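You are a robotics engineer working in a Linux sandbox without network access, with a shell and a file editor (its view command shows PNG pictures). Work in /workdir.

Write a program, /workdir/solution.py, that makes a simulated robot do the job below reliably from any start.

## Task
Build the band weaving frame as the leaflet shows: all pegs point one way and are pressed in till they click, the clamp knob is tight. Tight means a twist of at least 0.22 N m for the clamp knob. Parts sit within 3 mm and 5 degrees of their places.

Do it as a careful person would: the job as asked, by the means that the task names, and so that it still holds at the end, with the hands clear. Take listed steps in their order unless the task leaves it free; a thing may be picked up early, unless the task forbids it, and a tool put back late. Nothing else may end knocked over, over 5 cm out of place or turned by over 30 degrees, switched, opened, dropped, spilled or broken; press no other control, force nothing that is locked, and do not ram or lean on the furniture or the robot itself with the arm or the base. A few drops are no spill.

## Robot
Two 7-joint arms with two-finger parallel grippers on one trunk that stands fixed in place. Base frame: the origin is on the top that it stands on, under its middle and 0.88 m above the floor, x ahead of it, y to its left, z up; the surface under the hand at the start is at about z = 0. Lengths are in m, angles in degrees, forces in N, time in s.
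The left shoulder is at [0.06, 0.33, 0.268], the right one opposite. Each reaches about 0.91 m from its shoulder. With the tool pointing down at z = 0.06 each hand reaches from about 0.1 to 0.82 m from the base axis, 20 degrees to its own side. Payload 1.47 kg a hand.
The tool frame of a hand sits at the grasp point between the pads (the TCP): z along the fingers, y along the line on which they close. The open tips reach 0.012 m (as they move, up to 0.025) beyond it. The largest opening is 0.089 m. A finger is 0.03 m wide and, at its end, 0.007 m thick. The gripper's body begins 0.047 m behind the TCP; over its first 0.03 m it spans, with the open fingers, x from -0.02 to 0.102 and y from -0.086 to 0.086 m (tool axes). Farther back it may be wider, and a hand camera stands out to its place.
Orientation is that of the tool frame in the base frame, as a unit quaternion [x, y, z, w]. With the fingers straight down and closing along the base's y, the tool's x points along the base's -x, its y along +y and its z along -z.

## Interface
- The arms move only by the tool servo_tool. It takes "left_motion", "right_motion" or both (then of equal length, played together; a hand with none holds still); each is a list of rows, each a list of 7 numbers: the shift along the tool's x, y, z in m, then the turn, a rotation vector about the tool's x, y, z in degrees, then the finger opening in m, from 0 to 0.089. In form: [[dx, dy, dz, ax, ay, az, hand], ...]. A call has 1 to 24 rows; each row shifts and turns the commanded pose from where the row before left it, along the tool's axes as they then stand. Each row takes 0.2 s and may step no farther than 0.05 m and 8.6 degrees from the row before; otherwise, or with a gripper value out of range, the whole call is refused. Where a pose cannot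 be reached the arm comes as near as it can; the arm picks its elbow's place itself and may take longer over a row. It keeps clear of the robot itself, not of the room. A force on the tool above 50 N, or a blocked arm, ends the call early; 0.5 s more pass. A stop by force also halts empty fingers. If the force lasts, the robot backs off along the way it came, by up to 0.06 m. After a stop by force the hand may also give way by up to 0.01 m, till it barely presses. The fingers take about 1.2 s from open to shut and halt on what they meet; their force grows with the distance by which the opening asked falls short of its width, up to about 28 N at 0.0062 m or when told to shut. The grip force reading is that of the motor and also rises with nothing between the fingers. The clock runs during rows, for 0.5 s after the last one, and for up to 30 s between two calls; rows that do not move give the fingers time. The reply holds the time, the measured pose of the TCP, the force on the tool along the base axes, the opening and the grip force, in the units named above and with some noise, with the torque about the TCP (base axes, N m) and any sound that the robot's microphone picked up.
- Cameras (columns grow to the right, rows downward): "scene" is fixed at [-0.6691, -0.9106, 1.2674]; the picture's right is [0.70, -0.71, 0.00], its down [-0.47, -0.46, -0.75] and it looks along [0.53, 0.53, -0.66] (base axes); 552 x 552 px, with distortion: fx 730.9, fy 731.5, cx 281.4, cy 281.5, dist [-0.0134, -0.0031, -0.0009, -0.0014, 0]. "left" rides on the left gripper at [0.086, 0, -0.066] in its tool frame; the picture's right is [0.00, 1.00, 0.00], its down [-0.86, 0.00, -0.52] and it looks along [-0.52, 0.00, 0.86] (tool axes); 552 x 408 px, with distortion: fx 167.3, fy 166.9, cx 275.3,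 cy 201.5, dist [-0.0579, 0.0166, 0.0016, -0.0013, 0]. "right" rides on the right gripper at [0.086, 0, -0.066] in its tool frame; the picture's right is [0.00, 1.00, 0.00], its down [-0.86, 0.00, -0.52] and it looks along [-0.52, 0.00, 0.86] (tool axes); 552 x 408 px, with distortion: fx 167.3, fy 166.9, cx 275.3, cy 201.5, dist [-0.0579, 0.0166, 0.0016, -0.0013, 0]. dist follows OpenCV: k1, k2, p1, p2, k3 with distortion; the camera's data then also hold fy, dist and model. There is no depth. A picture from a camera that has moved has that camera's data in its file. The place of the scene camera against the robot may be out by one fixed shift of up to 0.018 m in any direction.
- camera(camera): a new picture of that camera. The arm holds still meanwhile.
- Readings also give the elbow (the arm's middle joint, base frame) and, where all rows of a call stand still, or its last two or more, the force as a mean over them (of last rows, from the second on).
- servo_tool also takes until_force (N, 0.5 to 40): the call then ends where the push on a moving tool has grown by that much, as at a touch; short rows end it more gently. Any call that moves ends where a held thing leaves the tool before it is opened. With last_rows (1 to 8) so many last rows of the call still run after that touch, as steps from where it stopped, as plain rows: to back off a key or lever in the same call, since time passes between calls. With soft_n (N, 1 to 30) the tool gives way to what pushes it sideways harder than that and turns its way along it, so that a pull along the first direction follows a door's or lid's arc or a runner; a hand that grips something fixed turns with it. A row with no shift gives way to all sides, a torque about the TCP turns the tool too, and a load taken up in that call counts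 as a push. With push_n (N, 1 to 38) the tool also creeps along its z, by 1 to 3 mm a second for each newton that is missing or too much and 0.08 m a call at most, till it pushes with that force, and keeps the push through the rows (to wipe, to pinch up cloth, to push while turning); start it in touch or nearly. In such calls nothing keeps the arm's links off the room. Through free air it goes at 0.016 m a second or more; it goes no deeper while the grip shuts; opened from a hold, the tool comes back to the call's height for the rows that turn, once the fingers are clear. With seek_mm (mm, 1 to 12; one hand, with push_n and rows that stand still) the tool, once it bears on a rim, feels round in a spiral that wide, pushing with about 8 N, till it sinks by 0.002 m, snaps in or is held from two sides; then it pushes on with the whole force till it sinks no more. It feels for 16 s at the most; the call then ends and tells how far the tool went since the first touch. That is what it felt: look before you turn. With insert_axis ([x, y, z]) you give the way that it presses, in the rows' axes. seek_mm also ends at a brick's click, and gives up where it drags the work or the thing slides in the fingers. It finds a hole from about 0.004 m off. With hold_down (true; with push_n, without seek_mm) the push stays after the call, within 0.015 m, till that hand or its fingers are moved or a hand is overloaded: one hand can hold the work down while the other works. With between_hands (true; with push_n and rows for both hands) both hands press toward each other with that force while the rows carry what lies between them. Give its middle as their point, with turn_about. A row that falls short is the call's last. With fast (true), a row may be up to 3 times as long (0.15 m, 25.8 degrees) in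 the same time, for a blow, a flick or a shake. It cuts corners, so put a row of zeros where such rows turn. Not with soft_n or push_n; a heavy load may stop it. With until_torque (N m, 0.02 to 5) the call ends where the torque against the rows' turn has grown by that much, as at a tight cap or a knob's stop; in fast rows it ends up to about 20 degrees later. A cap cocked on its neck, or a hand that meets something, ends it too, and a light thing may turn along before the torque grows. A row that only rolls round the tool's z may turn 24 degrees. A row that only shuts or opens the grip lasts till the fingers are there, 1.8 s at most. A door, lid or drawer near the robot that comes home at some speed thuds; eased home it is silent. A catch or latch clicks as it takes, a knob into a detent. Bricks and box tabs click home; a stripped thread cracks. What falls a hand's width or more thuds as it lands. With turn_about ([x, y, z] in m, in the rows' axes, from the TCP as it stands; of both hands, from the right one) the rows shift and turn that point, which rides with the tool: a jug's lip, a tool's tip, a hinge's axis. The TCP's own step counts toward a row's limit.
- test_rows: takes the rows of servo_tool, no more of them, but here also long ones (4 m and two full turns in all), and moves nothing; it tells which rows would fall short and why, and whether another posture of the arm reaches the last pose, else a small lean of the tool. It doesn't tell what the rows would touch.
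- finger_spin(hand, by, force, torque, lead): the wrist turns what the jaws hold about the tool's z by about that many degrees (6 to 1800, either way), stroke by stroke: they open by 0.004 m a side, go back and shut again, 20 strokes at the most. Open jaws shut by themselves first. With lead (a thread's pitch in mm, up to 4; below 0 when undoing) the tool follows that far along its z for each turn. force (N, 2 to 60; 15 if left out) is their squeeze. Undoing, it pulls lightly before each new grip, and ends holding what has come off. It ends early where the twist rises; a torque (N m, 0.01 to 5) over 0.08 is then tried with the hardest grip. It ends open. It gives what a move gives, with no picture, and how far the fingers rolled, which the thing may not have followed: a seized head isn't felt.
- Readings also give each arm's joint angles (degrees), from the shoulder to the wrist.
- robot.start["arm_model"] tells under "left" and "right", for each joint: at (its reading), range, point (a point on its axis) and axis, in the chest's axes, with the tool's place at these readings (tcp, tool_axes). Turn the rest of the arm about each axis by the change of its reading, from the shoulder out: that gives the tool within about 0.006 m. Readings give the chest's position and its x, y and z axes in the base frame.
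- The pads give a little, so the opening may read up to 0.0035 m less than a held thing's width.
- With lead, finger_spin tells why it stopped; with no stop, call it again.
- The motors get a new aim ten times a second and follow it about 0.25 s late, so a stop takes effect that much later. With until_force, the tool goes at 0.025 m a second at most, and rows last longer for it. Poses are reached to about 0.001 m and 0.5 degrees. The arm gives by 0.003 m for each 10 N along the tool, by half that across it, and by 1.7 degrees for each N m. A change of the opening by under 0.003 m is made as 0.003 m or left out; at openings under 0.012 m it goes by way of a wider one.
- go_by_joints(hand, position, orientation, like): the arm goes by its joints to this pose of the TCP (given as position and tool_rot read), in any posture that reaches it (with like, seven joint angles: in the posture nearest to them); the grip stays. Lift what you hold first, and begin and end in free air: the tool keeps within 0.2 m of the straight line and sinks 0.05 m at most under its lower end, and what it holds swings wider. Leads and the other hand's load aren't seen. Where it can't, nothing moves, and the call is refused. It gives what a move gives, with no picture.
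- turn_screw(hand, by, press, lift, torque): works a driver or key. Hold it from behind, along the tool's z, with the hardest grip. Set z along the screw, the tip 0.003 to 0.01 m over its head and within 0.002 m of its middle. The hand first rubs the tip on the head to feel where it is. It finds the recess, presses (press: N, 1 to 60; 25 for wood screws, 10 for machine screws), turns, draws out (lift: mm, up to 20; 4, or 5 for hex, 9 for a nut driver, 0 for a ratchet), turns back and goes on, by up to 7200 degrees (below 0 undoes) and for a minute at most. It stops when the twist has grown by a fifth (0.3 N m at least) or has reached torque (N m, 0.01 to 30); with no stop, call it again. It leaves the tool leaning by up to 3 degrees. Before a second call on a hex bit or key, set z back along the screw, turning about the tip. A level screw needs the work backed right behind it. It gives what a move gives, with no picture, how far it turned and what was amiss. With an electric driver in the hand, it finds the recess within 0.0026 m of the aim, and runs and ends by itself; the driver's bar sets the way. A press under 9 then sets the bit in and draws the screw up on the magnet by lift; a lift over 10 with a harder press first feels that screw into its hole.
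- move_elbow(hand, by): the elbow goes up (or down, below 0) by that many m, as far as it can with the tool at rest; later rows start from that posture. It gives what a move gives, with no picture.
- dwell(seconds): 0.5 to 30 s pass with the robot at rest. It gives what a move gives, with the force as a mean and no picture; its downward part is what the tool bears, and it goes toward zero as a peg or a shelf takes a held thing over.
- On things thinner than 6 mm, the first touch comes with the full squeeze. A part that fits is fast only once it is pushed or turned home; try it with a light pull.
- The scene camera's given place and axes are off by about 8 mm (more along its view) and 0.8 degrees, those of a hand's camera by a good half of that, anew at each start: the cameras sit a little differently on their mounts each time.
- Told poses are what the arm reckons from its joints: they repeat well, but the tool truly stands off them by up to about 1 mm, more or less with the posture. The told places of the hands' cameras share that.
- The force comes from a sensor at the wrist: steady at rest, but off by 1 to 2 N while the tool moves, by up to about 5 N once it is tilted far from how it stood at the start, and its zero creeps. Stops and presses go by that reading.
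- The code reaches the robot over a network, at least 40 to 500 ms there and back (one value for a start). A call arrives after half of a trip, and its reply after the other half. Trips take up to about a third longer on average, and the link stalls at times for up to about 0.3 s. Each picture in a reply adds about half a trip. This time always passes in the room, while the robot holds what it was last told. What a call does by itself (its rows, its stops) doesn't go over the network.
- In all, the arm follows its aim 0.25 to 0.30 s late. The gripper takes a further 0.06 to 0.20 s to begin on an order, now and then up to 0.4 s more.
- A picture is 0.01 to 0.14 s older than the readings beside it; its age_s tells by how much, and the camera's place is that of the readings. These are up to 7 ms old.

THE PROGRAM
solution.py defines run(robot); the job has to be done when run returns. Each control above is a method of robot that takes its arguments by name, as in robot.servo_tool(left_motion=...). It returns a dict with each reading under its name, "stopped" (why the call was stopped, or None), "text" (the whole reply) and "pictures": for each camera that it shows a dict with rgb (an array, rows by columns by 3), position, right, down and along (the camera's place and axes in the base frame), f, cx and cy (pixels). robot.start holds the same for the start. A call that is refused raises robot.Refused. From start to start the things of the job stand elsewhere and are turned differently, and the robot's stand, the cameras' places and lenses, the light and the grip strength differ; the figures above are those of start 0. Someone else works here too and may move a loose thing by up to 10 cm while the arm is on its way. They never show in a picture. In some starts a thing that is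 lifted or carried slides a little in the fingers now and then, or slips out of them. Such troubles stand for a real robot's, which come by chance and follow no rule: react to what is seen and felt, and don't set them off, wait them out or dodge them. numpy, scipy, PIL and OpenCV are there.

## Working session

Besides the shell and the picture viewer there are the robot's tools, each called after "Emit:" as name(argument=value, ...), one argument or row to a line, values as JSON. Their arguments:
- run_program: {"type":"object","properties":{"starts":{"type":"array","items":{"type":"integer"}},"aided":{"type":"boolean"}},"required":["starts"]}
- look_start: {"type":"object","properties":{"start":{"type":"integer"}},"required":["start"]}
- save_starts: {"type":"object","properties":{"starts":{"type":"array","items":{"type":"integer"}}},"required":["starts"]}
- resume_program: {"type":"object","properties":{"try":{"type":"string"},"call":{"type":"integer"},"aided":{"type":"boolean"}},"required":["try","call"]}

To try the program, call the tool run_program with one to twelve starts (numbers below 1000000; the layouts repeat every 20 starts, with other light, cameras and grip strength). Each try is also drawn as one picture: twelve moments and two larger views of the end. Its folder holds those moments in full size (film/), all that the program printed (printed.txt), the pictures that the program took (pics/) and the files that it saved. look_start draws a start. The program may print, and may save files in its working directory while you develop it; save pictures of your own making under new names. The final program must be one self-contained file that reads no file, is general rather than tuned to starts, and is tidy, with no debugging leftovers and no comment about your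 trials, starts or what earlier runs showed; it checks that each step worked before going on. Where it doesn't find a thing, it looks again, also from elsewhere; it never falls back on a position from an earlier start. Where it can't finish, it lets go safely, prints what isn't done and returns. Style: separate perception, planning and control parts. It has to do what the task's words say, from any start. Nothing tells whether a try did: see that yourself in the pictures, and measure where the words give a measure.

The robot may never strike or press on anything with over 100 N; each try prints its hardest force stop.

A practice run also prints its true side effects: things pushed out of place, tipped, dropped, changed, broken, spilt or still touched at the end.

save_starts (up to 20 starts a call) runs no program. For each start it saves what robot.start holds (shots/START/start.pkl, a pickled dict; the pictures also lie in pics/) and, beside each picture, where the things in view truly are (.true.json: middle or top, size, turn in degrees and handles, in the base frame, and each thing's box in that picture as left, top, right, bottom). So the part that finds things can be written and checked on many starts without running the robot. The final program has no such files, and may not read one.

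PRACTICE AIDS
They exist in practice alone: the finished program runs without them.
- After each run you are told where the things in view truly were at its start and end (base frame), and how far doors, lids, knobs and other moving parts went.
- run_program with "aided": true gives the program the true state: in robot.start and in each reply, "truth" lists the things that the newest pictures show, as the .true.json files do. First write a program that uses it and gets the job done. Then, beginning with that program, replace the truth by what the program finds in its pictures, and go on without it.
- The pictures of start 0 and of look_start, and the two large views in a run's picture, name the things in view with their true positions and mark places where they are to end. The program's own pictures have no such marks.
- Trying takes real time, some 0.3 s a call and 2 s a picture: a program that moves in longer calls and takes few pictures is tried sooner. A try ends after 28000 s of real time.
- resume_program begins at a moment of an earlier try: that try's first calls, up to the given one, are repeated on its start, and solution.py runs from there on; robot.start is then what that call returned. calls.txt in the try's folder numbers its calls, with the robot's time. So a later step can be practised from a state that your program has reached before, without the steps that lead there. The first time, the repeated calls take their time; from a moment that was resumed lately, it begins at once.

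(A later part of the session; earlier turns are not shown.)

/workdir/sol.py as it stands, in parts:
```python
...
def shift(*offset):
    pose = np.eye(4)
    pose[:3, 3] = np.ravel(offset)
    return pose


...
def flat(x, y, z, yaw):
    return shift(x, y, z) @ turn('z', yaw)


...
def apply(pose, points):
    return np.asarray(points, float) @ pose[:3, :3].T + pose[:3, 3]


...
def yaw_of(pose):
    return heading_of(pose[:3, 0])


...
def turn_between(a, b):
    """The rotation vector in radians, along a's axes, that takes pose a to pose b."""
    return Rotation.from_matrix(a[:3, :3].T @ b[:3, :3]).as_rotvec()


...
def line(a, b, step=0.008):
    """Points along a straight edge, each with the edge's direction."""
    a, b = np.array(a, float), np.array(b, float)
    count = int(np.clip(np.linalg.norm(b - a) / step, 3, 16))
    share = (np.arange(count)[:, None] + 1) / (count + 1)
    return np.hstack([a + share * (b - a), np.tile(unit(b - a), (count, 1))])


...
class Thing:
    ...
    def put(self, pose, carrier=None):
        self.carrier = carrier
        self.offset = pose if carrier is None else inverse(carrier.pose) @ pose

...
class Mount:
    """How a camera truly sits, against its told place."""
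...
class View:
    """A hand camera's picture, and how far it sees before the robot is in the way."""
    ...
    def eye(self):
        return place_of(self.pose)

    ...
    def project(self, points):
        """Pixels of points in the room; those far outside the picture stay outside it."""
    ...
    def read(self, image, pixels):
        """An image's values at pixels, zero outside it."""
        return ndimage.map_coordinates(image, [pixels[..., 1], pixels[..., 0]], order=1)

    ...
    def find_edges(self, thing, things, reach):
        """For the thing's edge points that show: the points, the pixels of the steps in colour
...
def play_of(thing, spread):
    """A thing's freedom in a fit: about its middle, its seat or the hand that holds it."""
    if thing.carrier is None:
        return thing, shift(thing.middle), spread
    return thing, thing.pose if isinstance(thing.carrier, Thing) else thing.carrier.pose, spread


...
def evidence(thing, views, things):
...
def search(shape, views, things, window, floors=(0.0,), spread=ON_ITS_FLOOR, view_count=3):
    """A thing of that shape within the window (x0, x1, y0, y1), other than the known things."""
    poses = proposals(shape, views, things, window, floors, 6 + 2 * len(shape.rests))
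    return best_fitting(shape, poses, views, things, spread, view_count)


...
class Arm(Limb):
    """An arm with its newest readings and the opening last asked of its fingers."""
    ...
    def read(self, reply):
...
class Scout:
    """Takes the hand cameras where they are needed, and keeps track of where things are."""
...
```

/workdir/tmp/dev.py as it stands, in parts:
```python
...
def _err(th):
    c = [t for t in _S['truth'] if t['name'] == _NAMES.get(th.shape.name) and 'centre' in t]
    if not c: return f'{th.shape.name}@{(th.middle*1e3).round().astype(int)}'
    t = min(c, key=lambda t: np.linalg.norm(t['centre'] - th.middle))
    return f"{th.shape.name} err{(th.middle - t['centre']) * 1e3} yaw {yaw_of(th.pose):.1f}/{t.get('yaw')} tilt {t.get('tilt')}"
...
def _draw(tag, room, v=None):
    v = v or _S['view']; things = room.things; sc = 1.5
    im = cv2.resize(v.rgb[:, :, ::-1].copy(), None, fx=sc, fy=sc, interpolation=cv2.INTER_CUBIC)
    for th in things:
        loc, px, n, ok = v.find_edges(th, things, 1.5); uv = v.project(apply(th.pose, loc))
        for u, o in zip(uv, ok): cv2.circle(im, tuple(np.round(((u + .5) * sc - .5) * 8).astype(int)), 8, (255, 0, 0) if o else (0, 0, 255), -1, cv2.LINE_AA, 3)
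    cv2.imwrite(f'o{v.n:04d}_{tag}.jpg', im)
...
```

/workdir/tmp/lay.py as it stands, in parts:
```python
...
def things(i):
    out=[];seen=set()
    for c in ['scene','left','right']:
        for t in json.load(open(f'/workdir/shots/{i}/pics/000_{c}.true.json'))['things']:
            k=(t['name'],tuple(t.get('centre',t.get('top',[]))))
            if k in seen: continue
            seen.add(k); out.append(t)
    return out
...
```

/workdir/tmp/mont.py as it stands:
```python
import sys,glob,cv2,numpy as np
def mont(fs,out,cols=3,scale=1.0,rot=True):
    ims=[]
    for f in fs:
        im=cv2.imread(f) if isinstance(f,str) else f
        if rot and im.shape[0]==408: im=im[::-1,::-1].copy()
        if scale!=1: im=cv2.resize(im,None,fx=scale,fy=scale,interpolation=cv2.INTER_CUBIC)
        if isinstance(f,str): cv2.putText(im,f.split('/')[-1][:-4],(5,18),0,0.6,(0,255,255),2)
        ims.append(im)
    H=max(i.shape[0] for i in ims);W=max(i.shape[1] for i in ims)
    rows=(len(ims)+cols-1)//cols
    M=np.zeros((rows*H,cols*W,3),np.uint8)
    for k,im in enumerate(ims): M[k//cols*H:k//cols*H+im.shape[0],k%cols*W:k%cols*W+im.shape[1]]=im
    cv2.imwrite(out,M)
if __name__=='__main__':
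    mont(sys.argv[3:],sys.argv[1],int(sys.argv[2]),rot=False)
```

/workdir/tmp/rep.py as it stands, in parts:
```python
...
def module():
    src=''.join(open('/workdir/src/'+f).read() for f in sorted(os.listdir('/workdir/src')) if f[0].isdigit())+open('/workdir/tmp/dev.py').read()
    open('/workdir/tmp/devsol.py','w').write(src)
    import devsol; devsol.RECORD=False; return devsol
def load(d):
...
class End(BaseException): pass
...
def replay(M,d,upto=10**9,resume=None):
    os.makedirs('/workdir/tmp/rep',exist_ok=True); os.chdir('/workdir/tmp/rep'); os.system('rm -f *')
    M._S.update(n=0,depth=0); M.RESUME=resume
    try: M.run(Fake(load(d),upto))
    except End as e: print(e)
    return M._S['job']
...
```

Emit:
run_program(
  starts=[1,4,14,18],
  aided=true,
)

```text
start 1: the program ran to its end; ended at 194 s after 114 calls; force stops 0; side effects: none; picture: runs/025_start1/film.png
truly, at the start (base frame, m): weaving frame base middle [0.28, -0.025, 0.053], turned 82.0 degrees; short frame post middle [0.208, -0.236, 0.01], turned -83.0 degrees; tall frame post middle [0.275, -0.324, 0.01], turned -81.0 degrees; tension block middle [0.314, 0.216, 0.031], turned -89.0 degrees; brass washer middle [0.2, 0.274, 0.019], turned -89.0 degrees; warp peg middle [0.209, 0.425, 0.024], turned -89.0 degrees; dark heddle peg middle [0.209, 0.379, 0.024], turned -89.0 degrees; warp peg middle [0.21, 0.333, 0.024], turned -89.0 degrees; warp peg middle [0.329, 0.427, 0.024], turned -89.0 degrees; warp peg middle [0.329, 0.381, 0.024], turned -89.0 degrees; warp peg middle [0.33, 0.335, 0.024], turned -89.0 degrees; warp peg middle [0.331, 0.289, 0.024], turned -89.0 degrees; clamp knob middle [0.201, 0.204, 0.018], turned -89.0 degrees; weaving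 frame leaflet middle [0.53, 0.045, 0.133], turned -90.0 degrees; stapler arm middle [0.252, 0.497, 0.041], turned to -0.0 degrees (shut 0.0, open 9.0); mount board card middle [0.45, 0.42, 0.002], turned -90.0 degrees
truly, at the end (base frame, m): weaving frame base middle [0.31, -0.022, 0.053], turned 100.0 degrees; short frame post middle [0.208, -0.236, 0.01], turned -83.0 degrees; tall frame post middle [0.275, -0.324, 0.01], turned -81.0 degrees; tension block middle [0.314, 0.216, 0.031], turned -89.0 degrees; brass washer middle [0.2, 0.274, 0.019], turned -89.0 degrees; warp peg middle [0.209, 0.425, 0.024], turned -89.0 degrees; dark heddle peg middle [0.209, 0.379, 0.024], turned -89.0 degrees; warp peg middle [0.21, 0.333, 0.024], turned -89.0 degrees; warp peg middle [0.329, 0.427, 0.024], turned -89.0 degrees; warp peg middle [0.329, 0.381, 0.024], turned -89.0 degrees; warp peg middle [0.33, 0.335, 0.024], turned -89.0 degrees; warp peg middle [0.331, 0.289, 0.024], turned -89.0 degrees; clamp knob middle [0.201, 0.204, 0.018], turned -89.0 degrees; bag sealer plug middle [0.393, -0.67, 0.085], turned -90.0 degrees; stapler arm middle [0.252, 0.497, 0.041], turned to -0.0 degrees (shut 0.0, open 9.0); gummed tape roll middle [0.25, 0.85, 0.109], turned -90.0 degrees
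truly, parts that move: stapler arm turns from 0 (shut) to 9 (open) degrees: -0 at the start, -0 to -0 on the way, -0 at the end; gummed tape dispenser lever turns from 0 (shut) to 65 (open) degrees: -0 at the start, -0 to -0 on the way, -0 at the end; kitchen scale tare button slides from 0 (shut) to 2 (open) mm: -0 at the start, -0 to -0 on the way, -0 at the end
The frame is built.
calls 114 real 271s cpu 41s

start 4: the program ran to its end; ended at 203 s after 110 calls; force stops 0; side effects: none; picture: runs/025_start4/film.png
truly, at the start (base frame, m): weaving frame base middle [0.249, 0.06, 0.053], turned 124.0 degrees; short frame post middle [0.199, -0.16, 0.01], turned 95.0 degrees; tall frame post middle [0.249, -0.233, 0.01], turned -96.0 degrees; tension block middle [0.314, 0.309, 0.031], turned -86.0 degrees; brass washer middle [0.197, 0.362, 0.019], turned -86.0 degrees; warp peg middle [0.199, 0.513, 0.024], turned -86.0 degrees; dark heddle peg middle [0.202, 0.467, 0.024], turned -86.0 degrees; warp peg middle [0.205, 0.421, 0.024], turned -86.0 degrees; warp peg middle [0.318, 0.521, 0.024], turned -86.0 degrees; warp peg middle [0.321, 0.475, 0.024], turned -86.0 degrees; warp peg middle [0.324, 0.429, 0.024], turned -86.0 degrees; warp peg middle [0.327, 0.383, 0.024], turned -86.0 degrees; clamp knob middle [0.202, 0.292, 0.018], turned -86.0 degrees; gummed tape dispenser lever middle [0.155, 0.872, 0.186], turned to -0.0 degrees (shut 0.0, open 65.0); weaving frame leaflet middle [0.53, 0.145, 0.133], turned -90.0 degrees; rubber stamp middle [0.12, 0.71, 0.039], turned -90.0 degrees
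truly, at the end (base frame, m): weaving frame base middle [0.309, 0.07, 0.053], turned 100.0 degrees; short frame post middle [0.199, -0.16, 0.01], turned 95.0 degrees; tall frame post middle [0.249, -0.233, 0.01], turned -96.0 degrees; tension block middle [0.314, 0.309, 0.031], turned -86.0 degrees; brass washer middle [0.197, 0.362, 0.019], turned -86.0 degrees; warp peg middle [0.199, 0.513, 0.024], turned -86.0 degrees; dark heddle peg middle [0.202, 0.467, 0.024], turned -86.0 degrees; warp peg middle [0.205, 0.421, 0.024], turned -86.0 degrees; warp peg middle [0.318, 0.521, 0.024], turned -86.0 degrees; warp peg middle [0.321, 0.475, 0.024], turned -86.0 degrees; warp peg middle [0.324, 0.429, 0.024], turned -86.0 degrees; warp peg middle [0.327, 0.383, 0.024], turned -86.0 degrees; clamp knob middle [0.202, 0.292, 0.018], turned -86.0 degrees; bag sealer arm middle [0.11, -0.784, 0.141], turned to 20.0 degrees (shut 20.0, open 0.0); stapler arm middle [0.171, 0.6, 0.041], turned to -0.0 degrees (shut 0.0, open 9.0); bag sealer plug middle [0.393, -0.57, 0.085], turned -90.0 degrees
truly, parts that move: gummed tape dispenser lever turns from 0 (shut) to 65 (open) degrees: -0 at the start, -0 to -0 on the way, -0 at the end; stapler arm turns from 0 (shut) to 9 (open) degrees: -0 at the start, -0 to -0 on the way, -0 at the end; kitchen scale tare button slides from 0 (shut) to 2 (open) mm: -0 at the start, -0 to -0 on the way, -0 at the end; bag sealer arm turns from 20 (shut) to 0 (open) degrees: 20 at the start, 20 to 20 on the way, 20 at the end
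The frame is built.
calls 110 real 292s cpu 47s

start 14: the program ran to its end; ended at 315 s after 166 calls; force stops 0; side effects: none; picture: runs/025_start14/film.png
truly, at the start (base frame, m): weaving frame base middle [0.284, 0.063, 0.053], turned -85.0 degrees; short frame post middle [0.242, -0.145, 0.01], turned -85.0 degrees; tall frame post middle [0.213, -0.235, 0.01], turned -97.0 degrees; tension block middle [0.329, 0.317, 0.027], turned 90.0 degrees; brass washer middle [0.194, 0.364, 0.019], turned -87.0 degrees; warp peg middle [0.198, 0.515, 0.024], turned -87.0 degrees; dark heddle peg middle [0.2, 0.469, 0.024], turned -87.0 degrees; warp peg middle [0.202, 0.423, 0.024], turned -87.0 degrees; warp peg middle [0.318, 0.521, 0.024], turned -87.0 degrees; warp peg middle [0.32, 0.475, 0.024], turned -87.0 degrees; warp peg middle [0.322, 0.429, 0.024], turned -87.0 degrees; warp peg middle [0.324, 0.383, 0.024], turned -87.0 degrees; clamp knob middle [0.197, 0.294, 0.018], turned -87.0 degrees; gummed tape dispenser lever middle [0.155, 0.872, 0.186], turned to -0.0 degrees (shut 0.0, open 65.0); weaving frame leaflet middle [0.53, 0.145, 0.133], turned -90.0 degrees; rubber stamp middle [0.12, 0.71, 0.039], turned -90.0 degrees
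truly, at the end (base frame, m): weaving frame base middle [0.31, 0.07, 0.053], turned 100.0 degrees; short frame post middle [0.242, -0.145, 0.01], turned -85.0 degrees; tall frame post middle [0.213, -0.235, 0.01], turned -97.0 degrees; tension block middle [0.329, 0.317, 0.027], turned 90.0 degrees; brass washer middle [0.194, 0.364, 0.019], turned -87.0 degrees; warp peg middle [0.198, 0.515, 0.024], turned -87.0 degrees; dark heddle peg middle [0.2, 0.469, 0.024], turned -87.0 degrees; warp peg middle [0.202, 0.423, 0.024], turned -87.0 degrees; warp peg middle [0.318, 0.521, 0.024], turned -87.0 degrees; warp peg middle [0.32, 0.475, 0.024], turned -87.0 degrees; warp peg middle [0.322, 0.429, 0.024], turned -87.0 degrees; warp peg middle [0.324, 0.383, 0.024], turned -87.0 degrees; clamp knob middle [0.197, 0.294, 0.018], turned -87.0 degrees; bag sealer arm middle [0.11, -0.784, 0.141], turned to 20.0 degrees (shut 20.0, open 0.0); gummed tape dispenser lever middle [0.155, 0.872, 0.186], turned to -0.0 degrees (shut 0.0, open 65.0); stapler arm middle [0.264, 0.59, 0.041], turned to -0.0 degrees (shut 0.0, open 9.0)
truly, parts that move: gummed tape dispenser lever turns from 0 (shut) to 65 (open) degrees: -0 at the start, -0 to -0 on the way, -0 at the end; stapler arm turns from 0 (shut) to 9 (open) degrees: -0 at the start, -0 to -0 on the way, -0 at the end; kitchen scale tare button slides from 0 (shut) to 2 (open) mm: -0 at the start, -0 to -0 on the way, -0 at the end; bag sealer arm turns from 20 (shut) to 0 (open) degrees: 20 at the start, 20 to 20 on the way, 20 at the end
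setting the base before the robot: the pictures of the base do not agree
The frame is built.
calls 166 real 430s cpu 58s

start 18: the program ran to its end; ended at 205 s after 113 calls; force stops 0; side effects: none; picture: runs/025_start18/film.png
truly, at the start (base frame, m): weaving frame base middle [0.248, 0.1, 0.053], turned 5.0 degrees; short frame post middle [0.208, -0.114, 0.01], turned 93.0 degrees; tall frame post middle [0.215, -0.201, 0.01], turned -77.0 degrees; tension block middle [0.326, 0.284, 0.027], turned 81.0 degrees; brass washer middle [0.21, 0.37, 0.019], turned -90.0 degrees; warp peg middle [0.221, 0.521, 0.024], turned -90.0 degrees; dark heddle peg middle [0.221, 0.475, 0.024], turned -90.0 degrees; warp peg middle [0.221, 0.429, 0.024], turned -90.0 degrees; warp peg middle [0.341, 0.521, 0.024], turned -90.0 degrees; warp peg middle [0.341, 0.475, 0.024], turned -90.0 degrees; warp peg middle [0.341, 0.429, 0.024], turned -90.0 degrees; warp peg middle [0.341, 0.383, 0.024], turned -90.0 degrees; clamp knob middle [0.21, 0.3, 0.018], turned -90.0 degrees; gummed tape dispenser lever middle [0.155, 0.872, 0.186], turned to -0.0 degrees (shut 0.0, open 65.0); weaving frame leaflet middle [0.53, 0.145, 0.133], turned -90.0 degrees; rubber stamp middle [0.12, 0.71, 0.039], turned -90.0 degrees
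truly, at the end (base frame, m): weaving frame base middle [0.31, 0.089, 0.053], turned 90.0 degrees; short frame post middle [0.208, -0.114, 0.01], turned 93.0 degrees; tall frame post middle [0.215, -0.201, 0.01], turned -77.0 degrees; tension block middle [0.326, 0.284, 0.027], turned 81.0 degrees; brass washer middle [0.21, 0.37, 0.019], turned -90.0 degrees; warp peg middle [0.221, 0.521, 0.024], turned -90.0 degrees; dark heddle peg middle [0.221, 0.475, 0.024], turned -90.0 degrees; warp peg middle [0.221, 0.429, 0.024], turned -90.0 degrees; warp peg middle [0.341, 0.521, 0.024], turned -90.0 degrees; warp peg middle [0.341, 0.475, 0.024], turned -90.0 degrees; warp peg middle [0.341, 0.429, 0.024], turned -90.0 degrees; warp peg middle [0.341, 0.383, 0.024], turned -90.0 degrees; clamp knob middle [0.21, 0.3, 0.018], turned -90.0 degrees; bag sealer arm middle [0.11, -0.784, 0.141], turned to 20.0 degrees (shut 20.0, open 0.0); gummed tape dispenser lever middle [0.155, 0.872, 0.186], turned to -0.0 degrees (shut 0.0, open 65.0); stapler arm middle [0.257, 0.589, 0.041], turned to -0.0 degrees (shut 0.0, open 9.0)
truly, parts that move: gummed tape dispenser lever turns from 0 (shut) to 65 (open) degrees: -0 at the start, -0 to -0 on the way, -0 at the end; stapler arm turns from 0 (shut) to 9 (open) degrees: -0 at the start, -0 to -0 on the way, -0 at the end; mailing carton front flap turns from 0 (shut) to 170 (open) degrees: 100 at the start, 100 to 100 on the way, 100 at the end; kitchen scale tare button slides from 0 (shut) to 2 (open) mm: -0 at the start, -0 to -0 on the way, -0 at the end; bag sealer arm turns from 20 (shut) to 0 (open) degrees: 20 at the start, 20 to 20 on the way, 20 at the end; packing table top center drawer slides from 0 (shut)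 to 288 (open) mm: 0 at the start, 0 to 0 on the way, 0 at the end
The frame is built.
calls 113 real 299s cpu 50s
```

```bash
cd /workdir && for s in 1 4 14 18; do grep -E 'post err|base err|block|TROUBLE|REFUSED|STOP|leaflet' runs/025_start$s/log.txt | cut -c1-170; echo; done
cat > tmp/t1.py <<'E'
import rep,numpy as np
M=rep.module()
from mont import mont
import cv2
orig=M.Scout.calibrate
def cal(self,views):
    try: return orig(self,views)
    except M.Trouble as e:
        print('fail'); raise rep.End('x')
_fit=M.fit
keep={}
def fit(views,things,plays,reaches=(6,4,3,2,1.5)):
    if len(plays)==3 and len(reaches)>7:
        print('before',M._err(things[0]))
    _fit(views,things,plays,reaches)
    if len(plays)==3 and len(reaches)>7:
        keep['v']=views;keep['b']=things[0]
        print('after',M._err(things[0]),[round(M.evidence(things[0],[v],things).agreement,2) for v in views])
        for m,_,_ in plays[1:]: print(m.offset[:3,3]*1e3,np.degrees(M.turn_between(np.eye(4),m.offset)))
M.fit=fit; M.Scout.calibrate=cal
job=rep.replay(M,'025_start14')
ims=[]
class R: things=[keep['b']]
for v in keep['v']:
    M._draw('c',R,v); ims.append(f'/workdir/tmp/rep/o{v.n:04d}_c.jpg')
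mont(ims,'/workdir/tmp/a.png',4,0.5)
E
cd tmp && python3 t1.py
```

```text
                base err[-0.4  0.3 -0.1] yaw 81.9/82.0 tilt 0
                leaflet@[512  50 132]
                tall post err[ 0.6 -0.3  0.3] yaw -80.6/-81.0 tilt 0
                short post err[ 0.5 -0.3  0.1] yaw -83.0/-83.0 tilt 0
                tension block err[-0.7 -0.   2.2] yaw -89.0/-89.0 tilt 0
  94    162 confirm True base err[ 0.2  1.2 -0.3] yaw 82.0/82.0 tilt 0 ev134/139,0.87
 101    175 sight -> base err[-0.1  2.2 -0.1] yaw 100.2/100.0 tilt 1 ev41/41,0.81 slid[ 0.5  0.3 -0.1] [-0.  -0.3  0. ] [0.3s]

                base err[-0.7 -0.4 -0. ] yaw 124.2/124.0 tilt 0
                leaflet@[513 143 132]
                tall post err[ 0.5 -1.4  1.9] yaw -96.4/-96.0 tilt 0
                short post err[-0.4  1.6  7.1] yaw 94.8/95.0 tilt 0
                tension block err[0.1 0.4 1.9] yaw -86.3/-86.0 tilt 0
  85    159 confirm True base err[ 1.4  0.7 -0.1] yaw 124.2/124.0 tilt 0 ev102/108,0.92
  93    174 sight -> base err[1.5 0.1 0.8] yaw 99.8/100.0 tilt 0 ev41/47,0.79 slid[0.7 0.2 0.7] [-0.2  0.1  0. ] [0.2s]

                base err[ 0.5 -0.6 -0.3] yaw -83.8/-84.0 tilt 0
                leaflet@[511 144 133]
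                tall post err[ 0.5 -1.6  1.9] yaw -96.7/-97.0 tilt 0
                short post err[1.  0.2 1.1] yaw 94.7/-85.0 tilt 0
                tension block err[ 0.3 -0.7  1.3] yaw 89.8/90.0 tilt 0
 139    260 confirm True base err[ 0.9  0.  -0.4] yaw -83.9/-84.0 tilt 0 ev136/139,0.96
 149    281 sight -> base err[ 0.4 -0.7 -0.5] yaw 99.9/100.0 tilt 1 ev42/49,0.81 slid[ 0.5 -0.1 -0.5] [ 0.3 -0.2  0.1] [0.3s]

                base err[-0.5  0.1  0.3] yaw 4.8/5.0 tilt 0
                leaflet@[513 143 132]
                tall post err[ 1.  -0.1  2.3] yaw -77.2/-77.0 tilt 0
                short post err[0.2 0.3 2.2] yaw 92.6/93.0 tilt 0
                tension block err[0.3 1.1 0.5] yaw 81.0/81.0 tilt 0
  89    167 confirm True base err[-0.4  0.3  0.5] yaw 4.7/5.0 tilt 0 ev124/126,0.95
  98    183 sight -> base err[-0.6 -0.1  0.3] yaw 90.0/90.0 tilt 1 ev50/52,0.61 slid[-0.5  0.3 -0.8] [0.6 0.1 0. ] [0.3s]

before base err[ 62.5 -27.1  -0.5] yaw -84.5/-84.0 tilt 0
after base err[ 63.7 -33.5  -1.3] yaw -83.0/-84.0 tilt 0 [0.06, 0.13, 0.11, 0.12, 0.09, 0.13, 0.09, 0.13]
[-1.   0.9  0.6] [-0.1  0.3 -0.1]
[-0.2 -0.8 -1. ] [-0.2  0.  -0.1]
fail
x
```

```bash
cd /workdir/tmp && cat > t2.py <<'E'
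import rep,numpy as np,glob,json,cv2
M=rep.module()
from mont import mont
rec=rep.load('025_start1'); st=rec[0][3]
arms={h:M.Arm(st,h) for h in M.HANDS}; mounts={h:M.Mount(np.eye(4)) for h in M.HANDS}
fs=sorted(f for f in glob.glob('/workdir/runs/024_start1/pics/*.png') if '000_' not in f)[:13]; V=[]
for n,name,kw,r in rec[1:]:
    if name=='camera':
        if len(V)==13: break
        f=fs[len(V)]; p=json.load(open(f[:-3]+'json')); p['rgb']=cv2.imread(f)[:,:,::-1]; h=kw['camera']
        print(f[-14:],h,np.array(p['position'])*1e3-np.array(r['pictures'][h]['position'])*1e3,p['age_s'])
        v=M.View(p,mounts[h],arms[h],arms); v.rgb=p['rgb']; v.n=n; V.append(v)
    elif isinstance(r,dict):
        for a in arms.values(): a.read(r)
b=M.search(M.BASE,V[:5],[],M.BENCH,view_count=1); print(b.middle*1e3,M.yaw_of(b.pose))
C=V[5:]
M.fit(C,[b],[M.play_of(b,(.01,.01,.001,.2,.2,3))]+[(m,None,M.MOUNT_PLAY) for m in mounts.values()],(12,9,7,5,4,3,2,1.5,1.5))
print(b.middle*1e3,M.yaw_of(b.pose),[M.evidence(b,[v],[b]) for v in C])
E
python3 t2.py
```

```text
/009_right.png right [-0.1 -0.4 -0.2] 0.041
/013_right.png right [-0.3  0.1 -0.5] 0.039
/016_right.png right [ 0.6 -0.3 -0.3] 0.038
/018_right.png right [-0.7 -0.1  0.1] 0.048
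s/029_left.png left [-0.1  0.   0.3] 0.038
s/035_left.png left [ 0.6 -0.4  0.3] 0.023
s/039_left.png left [-0.4  0.6  0.2] 0.023
s/041_left.png left [ 1.2 -0.2 -0.8] 0.015
s/044_left.png left [-0.6 -0.1  0. ] 0.044
/056_right.png right [ 0.7 -0.6 -0.1] 0.032
/060_right.png right [ 0.3 -0.2 -0.3] 0.039
/062_right.png right [0.1 0.2 0.3] 0.019
/067_right.png right [0.7 0.2 0.8] 0.025
[278.9 -27.3  53.3] 82.19736755373975
[280.  -31.4  53. ] 82.67460401914884 [Evidence(sought=122, found=21, colour=0.611020565032959), Evidence(sought=183, found=48, colour=0.7053727507591248), Evidence(sought=160, found=38, colour=0.6900927424430847), Evidence(sought=135, found=36, colour=0.7415992021560669), Evidence(sought=117, found=28, colour=0.6805803775787354), Evidence(sought=183, found=49, colour=0.7082186341285706), Evidence(sought=160, found=38, colour=0.6090453863143921), Evidence(sought=132, found=45, colour=0.6861125826835632)]
```

```bash
cd /workdir/tmp && cat >> t2.py <<'E'
for sched in [(12,),(12,9),(9,),(9,7),(7,),(7,5,4,3,2,1.5),(9,7,5,4,3,2,1.5),(5,5,4,4,3,2,1.5)]:
    for m in mounts.values(): m.offset=np.eye(4)
    b.put(M.flat(0,0,0,82.197)); b.put(M.shift(np.array([.2789,-.0273,.0533])-b.middle)@b.pose)
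    M.fit(C,[b],[M.play_of(b,(.01,.01,.001,.2,.2,3))]+[(m,None,M.MOUNT_PLAY) for m in mounts.values()],sched)
    print(sched,b.middle*1e3,round(M.yaw_of(b.pose),1),[round(M.evidence(b,[v],[b]).agreement,2) for v in C],[m.offset[:3,3]*1e3 for m in mounts.values()])
for m in mounts.values(): m.offset=np.eye(4)
b.put(M.flat(0,0,0,82.197)); b.put(M.shift(np.array([.2789,-.0273,.0533])-b.middle)@b.pose)
ims=[]
for v in C:
    im=cv2.resize(v.rgb[:,:,::-1].copy(),None,fx=1.5,fy=1.5)
    loc,px,n,ok=v.find_edges(b,[b],12); uv=v.project(M.apply(b.pose,loc))
    for u,p,o in zip(uv,px,ok):
        cv2.circle(im,tuple(np.round(u*1.5).astype(int)),1,(255,0,0),-1)
        if o: cv2.line(im,tuple(np.round(u*1.5).astype(int)),tuple(np.round(p*1.5).astype(int)),(0,255,255),1)
    ims.append(im[:450,100:730])
mont(ims[:6],'a.png',3,rot=False)
E
python3 t2.py | tail -8
```

```text
(12,) [277.  -31.7  52.8] 82.8 [0.12, 0.21, 0.12, 0.15, 0.16, 0.14, 0.1, 0.11] [array([ 0.3,  1.2, -4.4]), array([0.3, 0.6, 1.9])]
(12, 9) [278.  -31.8  53.1] 83.4 [0.14, 0.21, 0.15, 0.23, 0.16, 0.2, 0.13, 0.2] [array([ 0.5,  2. , -6.4]), array([ 0.5, -0.7,  1.9])]
(9,) [278.7 -31.3  53. ] 82.4 [0.18, 0.24, 0.17, 0.22, 0.21, 0.17, 0.13, 0.16] [array([-0.4,  1.5, -5. ]), array([0.3, 0.7, 1.5])]
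(9, 7) [279.5 -31.2  53.4] 82.4 [0.19, 0.24, 0.2, 0.29, 0.2, 0.24, 0.18, 0.25] [array([-0.8,  2.2, -6.1]), array([0.2, 0.4, 2.6])]
(7,) [279.1 -30.5  53.2] 82.2 [0.19, 0.19, 0.15, 0.22, 0.22, 0.17, 0.14, 0.17] [array([-0.4,  1.6, -3.6]), array([-0.8,  1.3,  1.3])]
(7, 5, 4, 3, 2, 1.5) [279.7 -31.7  52.7] 82.1 [0.2, 0.24, 0.2, 0.28, 0.22, 0.24, 0.18, 0.27] [array([-0.9,  1.2, -6.1]), array([-0.2, -0.3,  3.7])]
(9, 7, 5, 4, 3, 2, 1.5) [279.7 -31.7  52.8] 82.1 [0.2, 0.23, 0.2, 0.28, 0.22, 0.24, 0.18, 0.27] [array([-0.9,  1.2, -6.1]), array([-0.2, -0.3,  3.7])]
(5, 5, 4, 4, 3, 2, 1.5) [279.7 -31.6  52.8] 82.1 [0.2, 0.23, 0.2, 0.28, 0.22, 0.24, 0.18, 0.27] [array([-0.9,  1.2, -6.1]), array([-0.2, -0.3,  3.6])]
```

View /workdir/tmp/a.png

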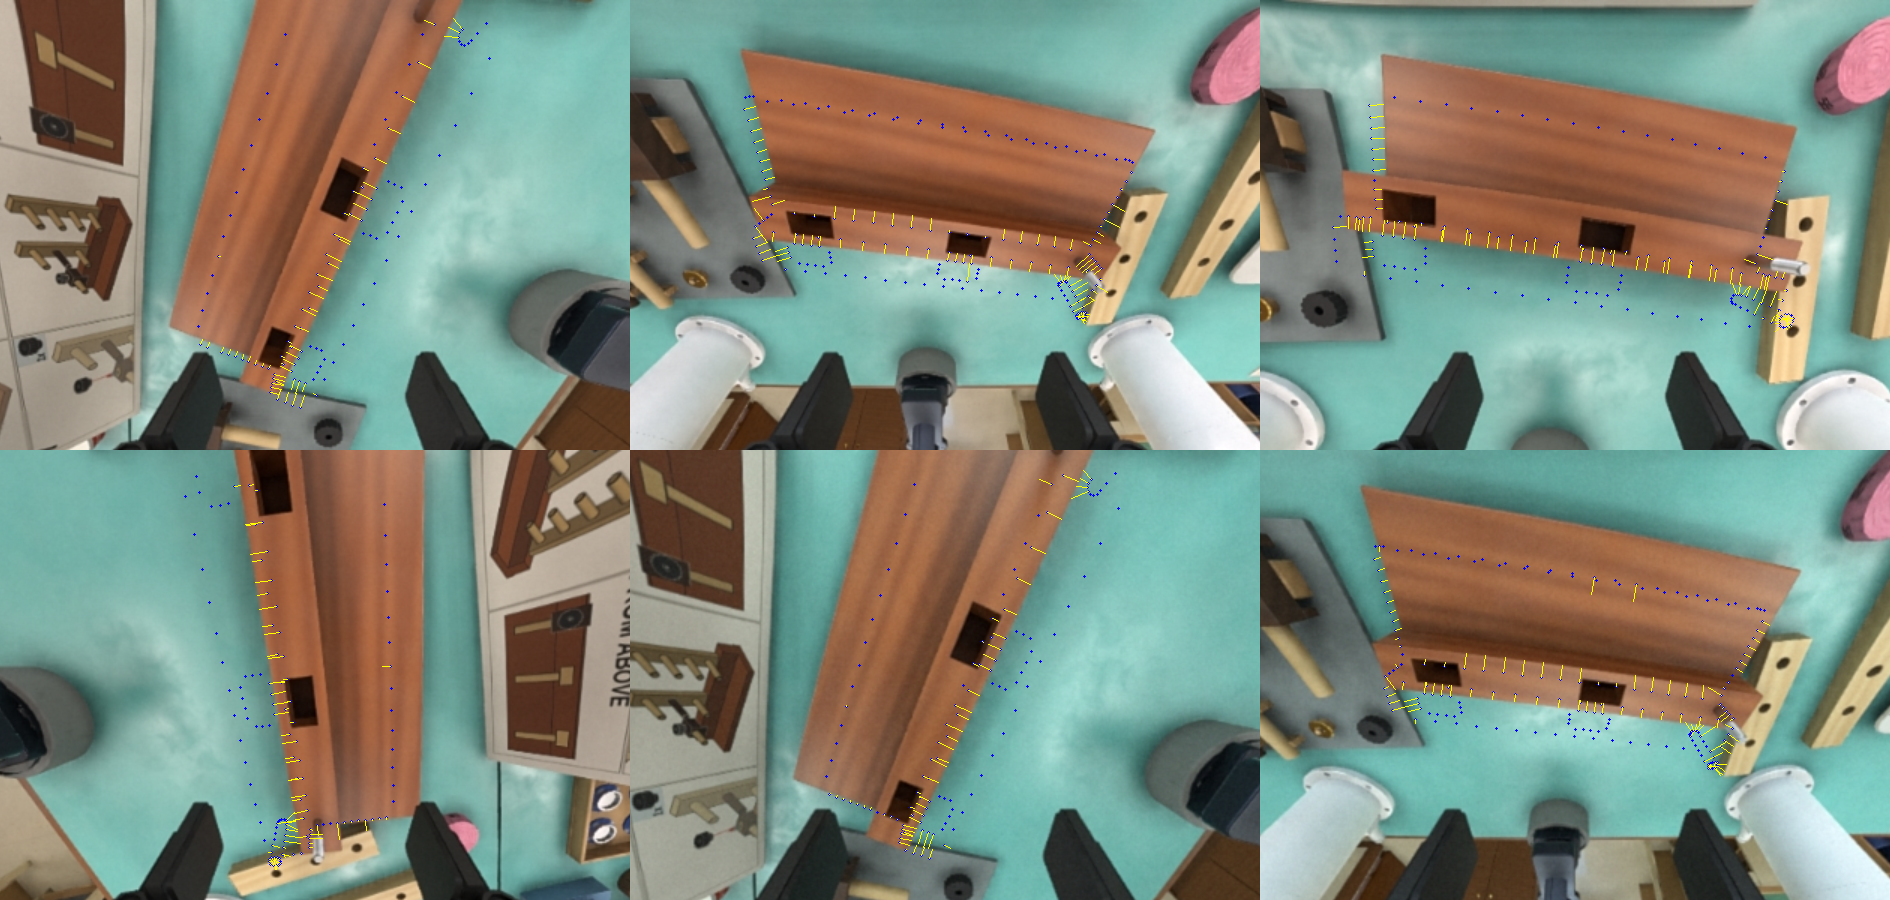

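```bash
cd /workdir/tmp && cat > t3.py <<'E'
import rep,numpy as np,sys
rec=rep.load(sys.argv[1]); last={}
for n,name,kw,r in rec:
    if isinstance(r,dict):
        for t in r.get('truth') or []:
            if t['name']=='weaving frame base':
                k=(tuple(t['centre']),t['yaw'])
                if last.get('b')!=k: print(n,name,r.get('time_s'),k); last['b']=k
print([(n,name,len(r.get('truth') or [])) for n,name,kw,r in rec[:14]])
print(rec[7][3]['truth'][0]); print(rec[8][3].keys()); print(rec[8][3]['text'][:700])
E
python3 t3.py 025_start14
```

```text
0 start 0.0 ((0.284, 0.063, 0.053), -85.0)
26 go_by_joints 44.2 ((0.222, 0.086, 0.053), -84.0)
27 camera None ((0.221, 0.087, 0.053), -84.0)
28 go_by_joints 46.8 ((0.22, 0.087, 0.053), -84.0)
143 servo_tool 269.8 ((0.22, 0.087, 0.073), -84.0)
144 servo_tool 272.7 ((0.221, 0.086, 0.133), -84.0)
145 go_by_joints 274.9 ((0.236, 0.086, 0.183), -40.0)
146 go_by_joints 276.8 ((0.261, 0.098, 0.237), 4.0)
147 go_by_joints 278.6 ((0.28, 0.126, 0.301), 48.0)
148 go_by_joints 280.7 ((0.31, 0.071, 0.085), 100.0)
150 servo_tool 282.5 ((0.309, 0.071, 0.081), 100.0)
151 servo_tool 283.7 ((0.309, 0.071, 0.072), 100.0)
152 servo_tool 284.9 ((0.31, 0.071, 0.072), 100.0)
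153 servo_tool 286.1 ((0.309, 0.07, 0.072), 100.0)
154 servo_tool 289.3 ((0.31, 0.07, 0.053), 100.0)
[(0, 'start', 16), (1, 'servo_tool', 16), (2, 'go_by_joints', 16), (3, 'go_by_joints', 16), (4, 'go_by_joints', 16), (5, 'go_by_joints', 16), (6, 'camera', 16), (7, 'go_by_joints', 16), (8, 'go_by_joints', 16), (9, 'go_by_joints', 16), (10, 'camera', 16), (11, 'go_by_joints', 16), (12, 'camera', 16), (13, 'go_by_joints', 16)]
{'name': 'weaving frame base', 'centre': [0.284, 0.063, 0.053], 'size': [0.32, 0.13, 0.106], 'yaw': -85.0, 'tilt': 0, 'foot_top_z': [0.0, 0.106]}
dict_keys(['stopped', 'text', 'time_s', 'left_position', 'left_tool_rot', 'left_ft_force', 'left_wrist_torque', 'left_width', 'left_grip_force', 'left_joint angles', 'left_elbow', 'right_position', 'right_tool_rot', 'right_ft_force', 'right_wrist_torque', 'right_width', 'right_grip_force', 'right_joint angles', 'right_elbow', 'chest position', 'chest axes', 'truth', 'pictures'])
time_s: 15.5
left_position: [0.2073, 0.6079, 0.3901]
left_tool_rot: [0.858, 0.514, -0.001, 0.002]
left_ft_force: [-0.1, 0.1, 0.2]
left_wrist_torque: [-0.01, -0.02, 0.0]
left_width: 0.0887
left_grip_force: 0.1
left_joint angles: [-63.5, -29.9, 0.9, 117.9, 0.5, 92.1, -0.8]
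left_elbow: [0.0159, 0.24, 0.548]
right_position: [0.2714, -0.1708, 0.3567]
right_tool_rot: [0.998, -0.007, 0.061, 0.018]
right_ft_force: [0.0, -0.2, 0.0]
right_wrist_torque: [0.03, 0.01, 0.01]
right_width: 0.0887
right_grip_force: 0.1
right_joint angles: [38.5, -45.0, 2.5, 133.8, -4.3, 87.1, 41.2]
right_elbow: [-0.074, -0.4339, 0.5121]
chest position: [0.0001, 0.0001, 0.2679]
chest axes: [[1.0, 0.0001, 0.0], [-0.0001, 1.0, 
```

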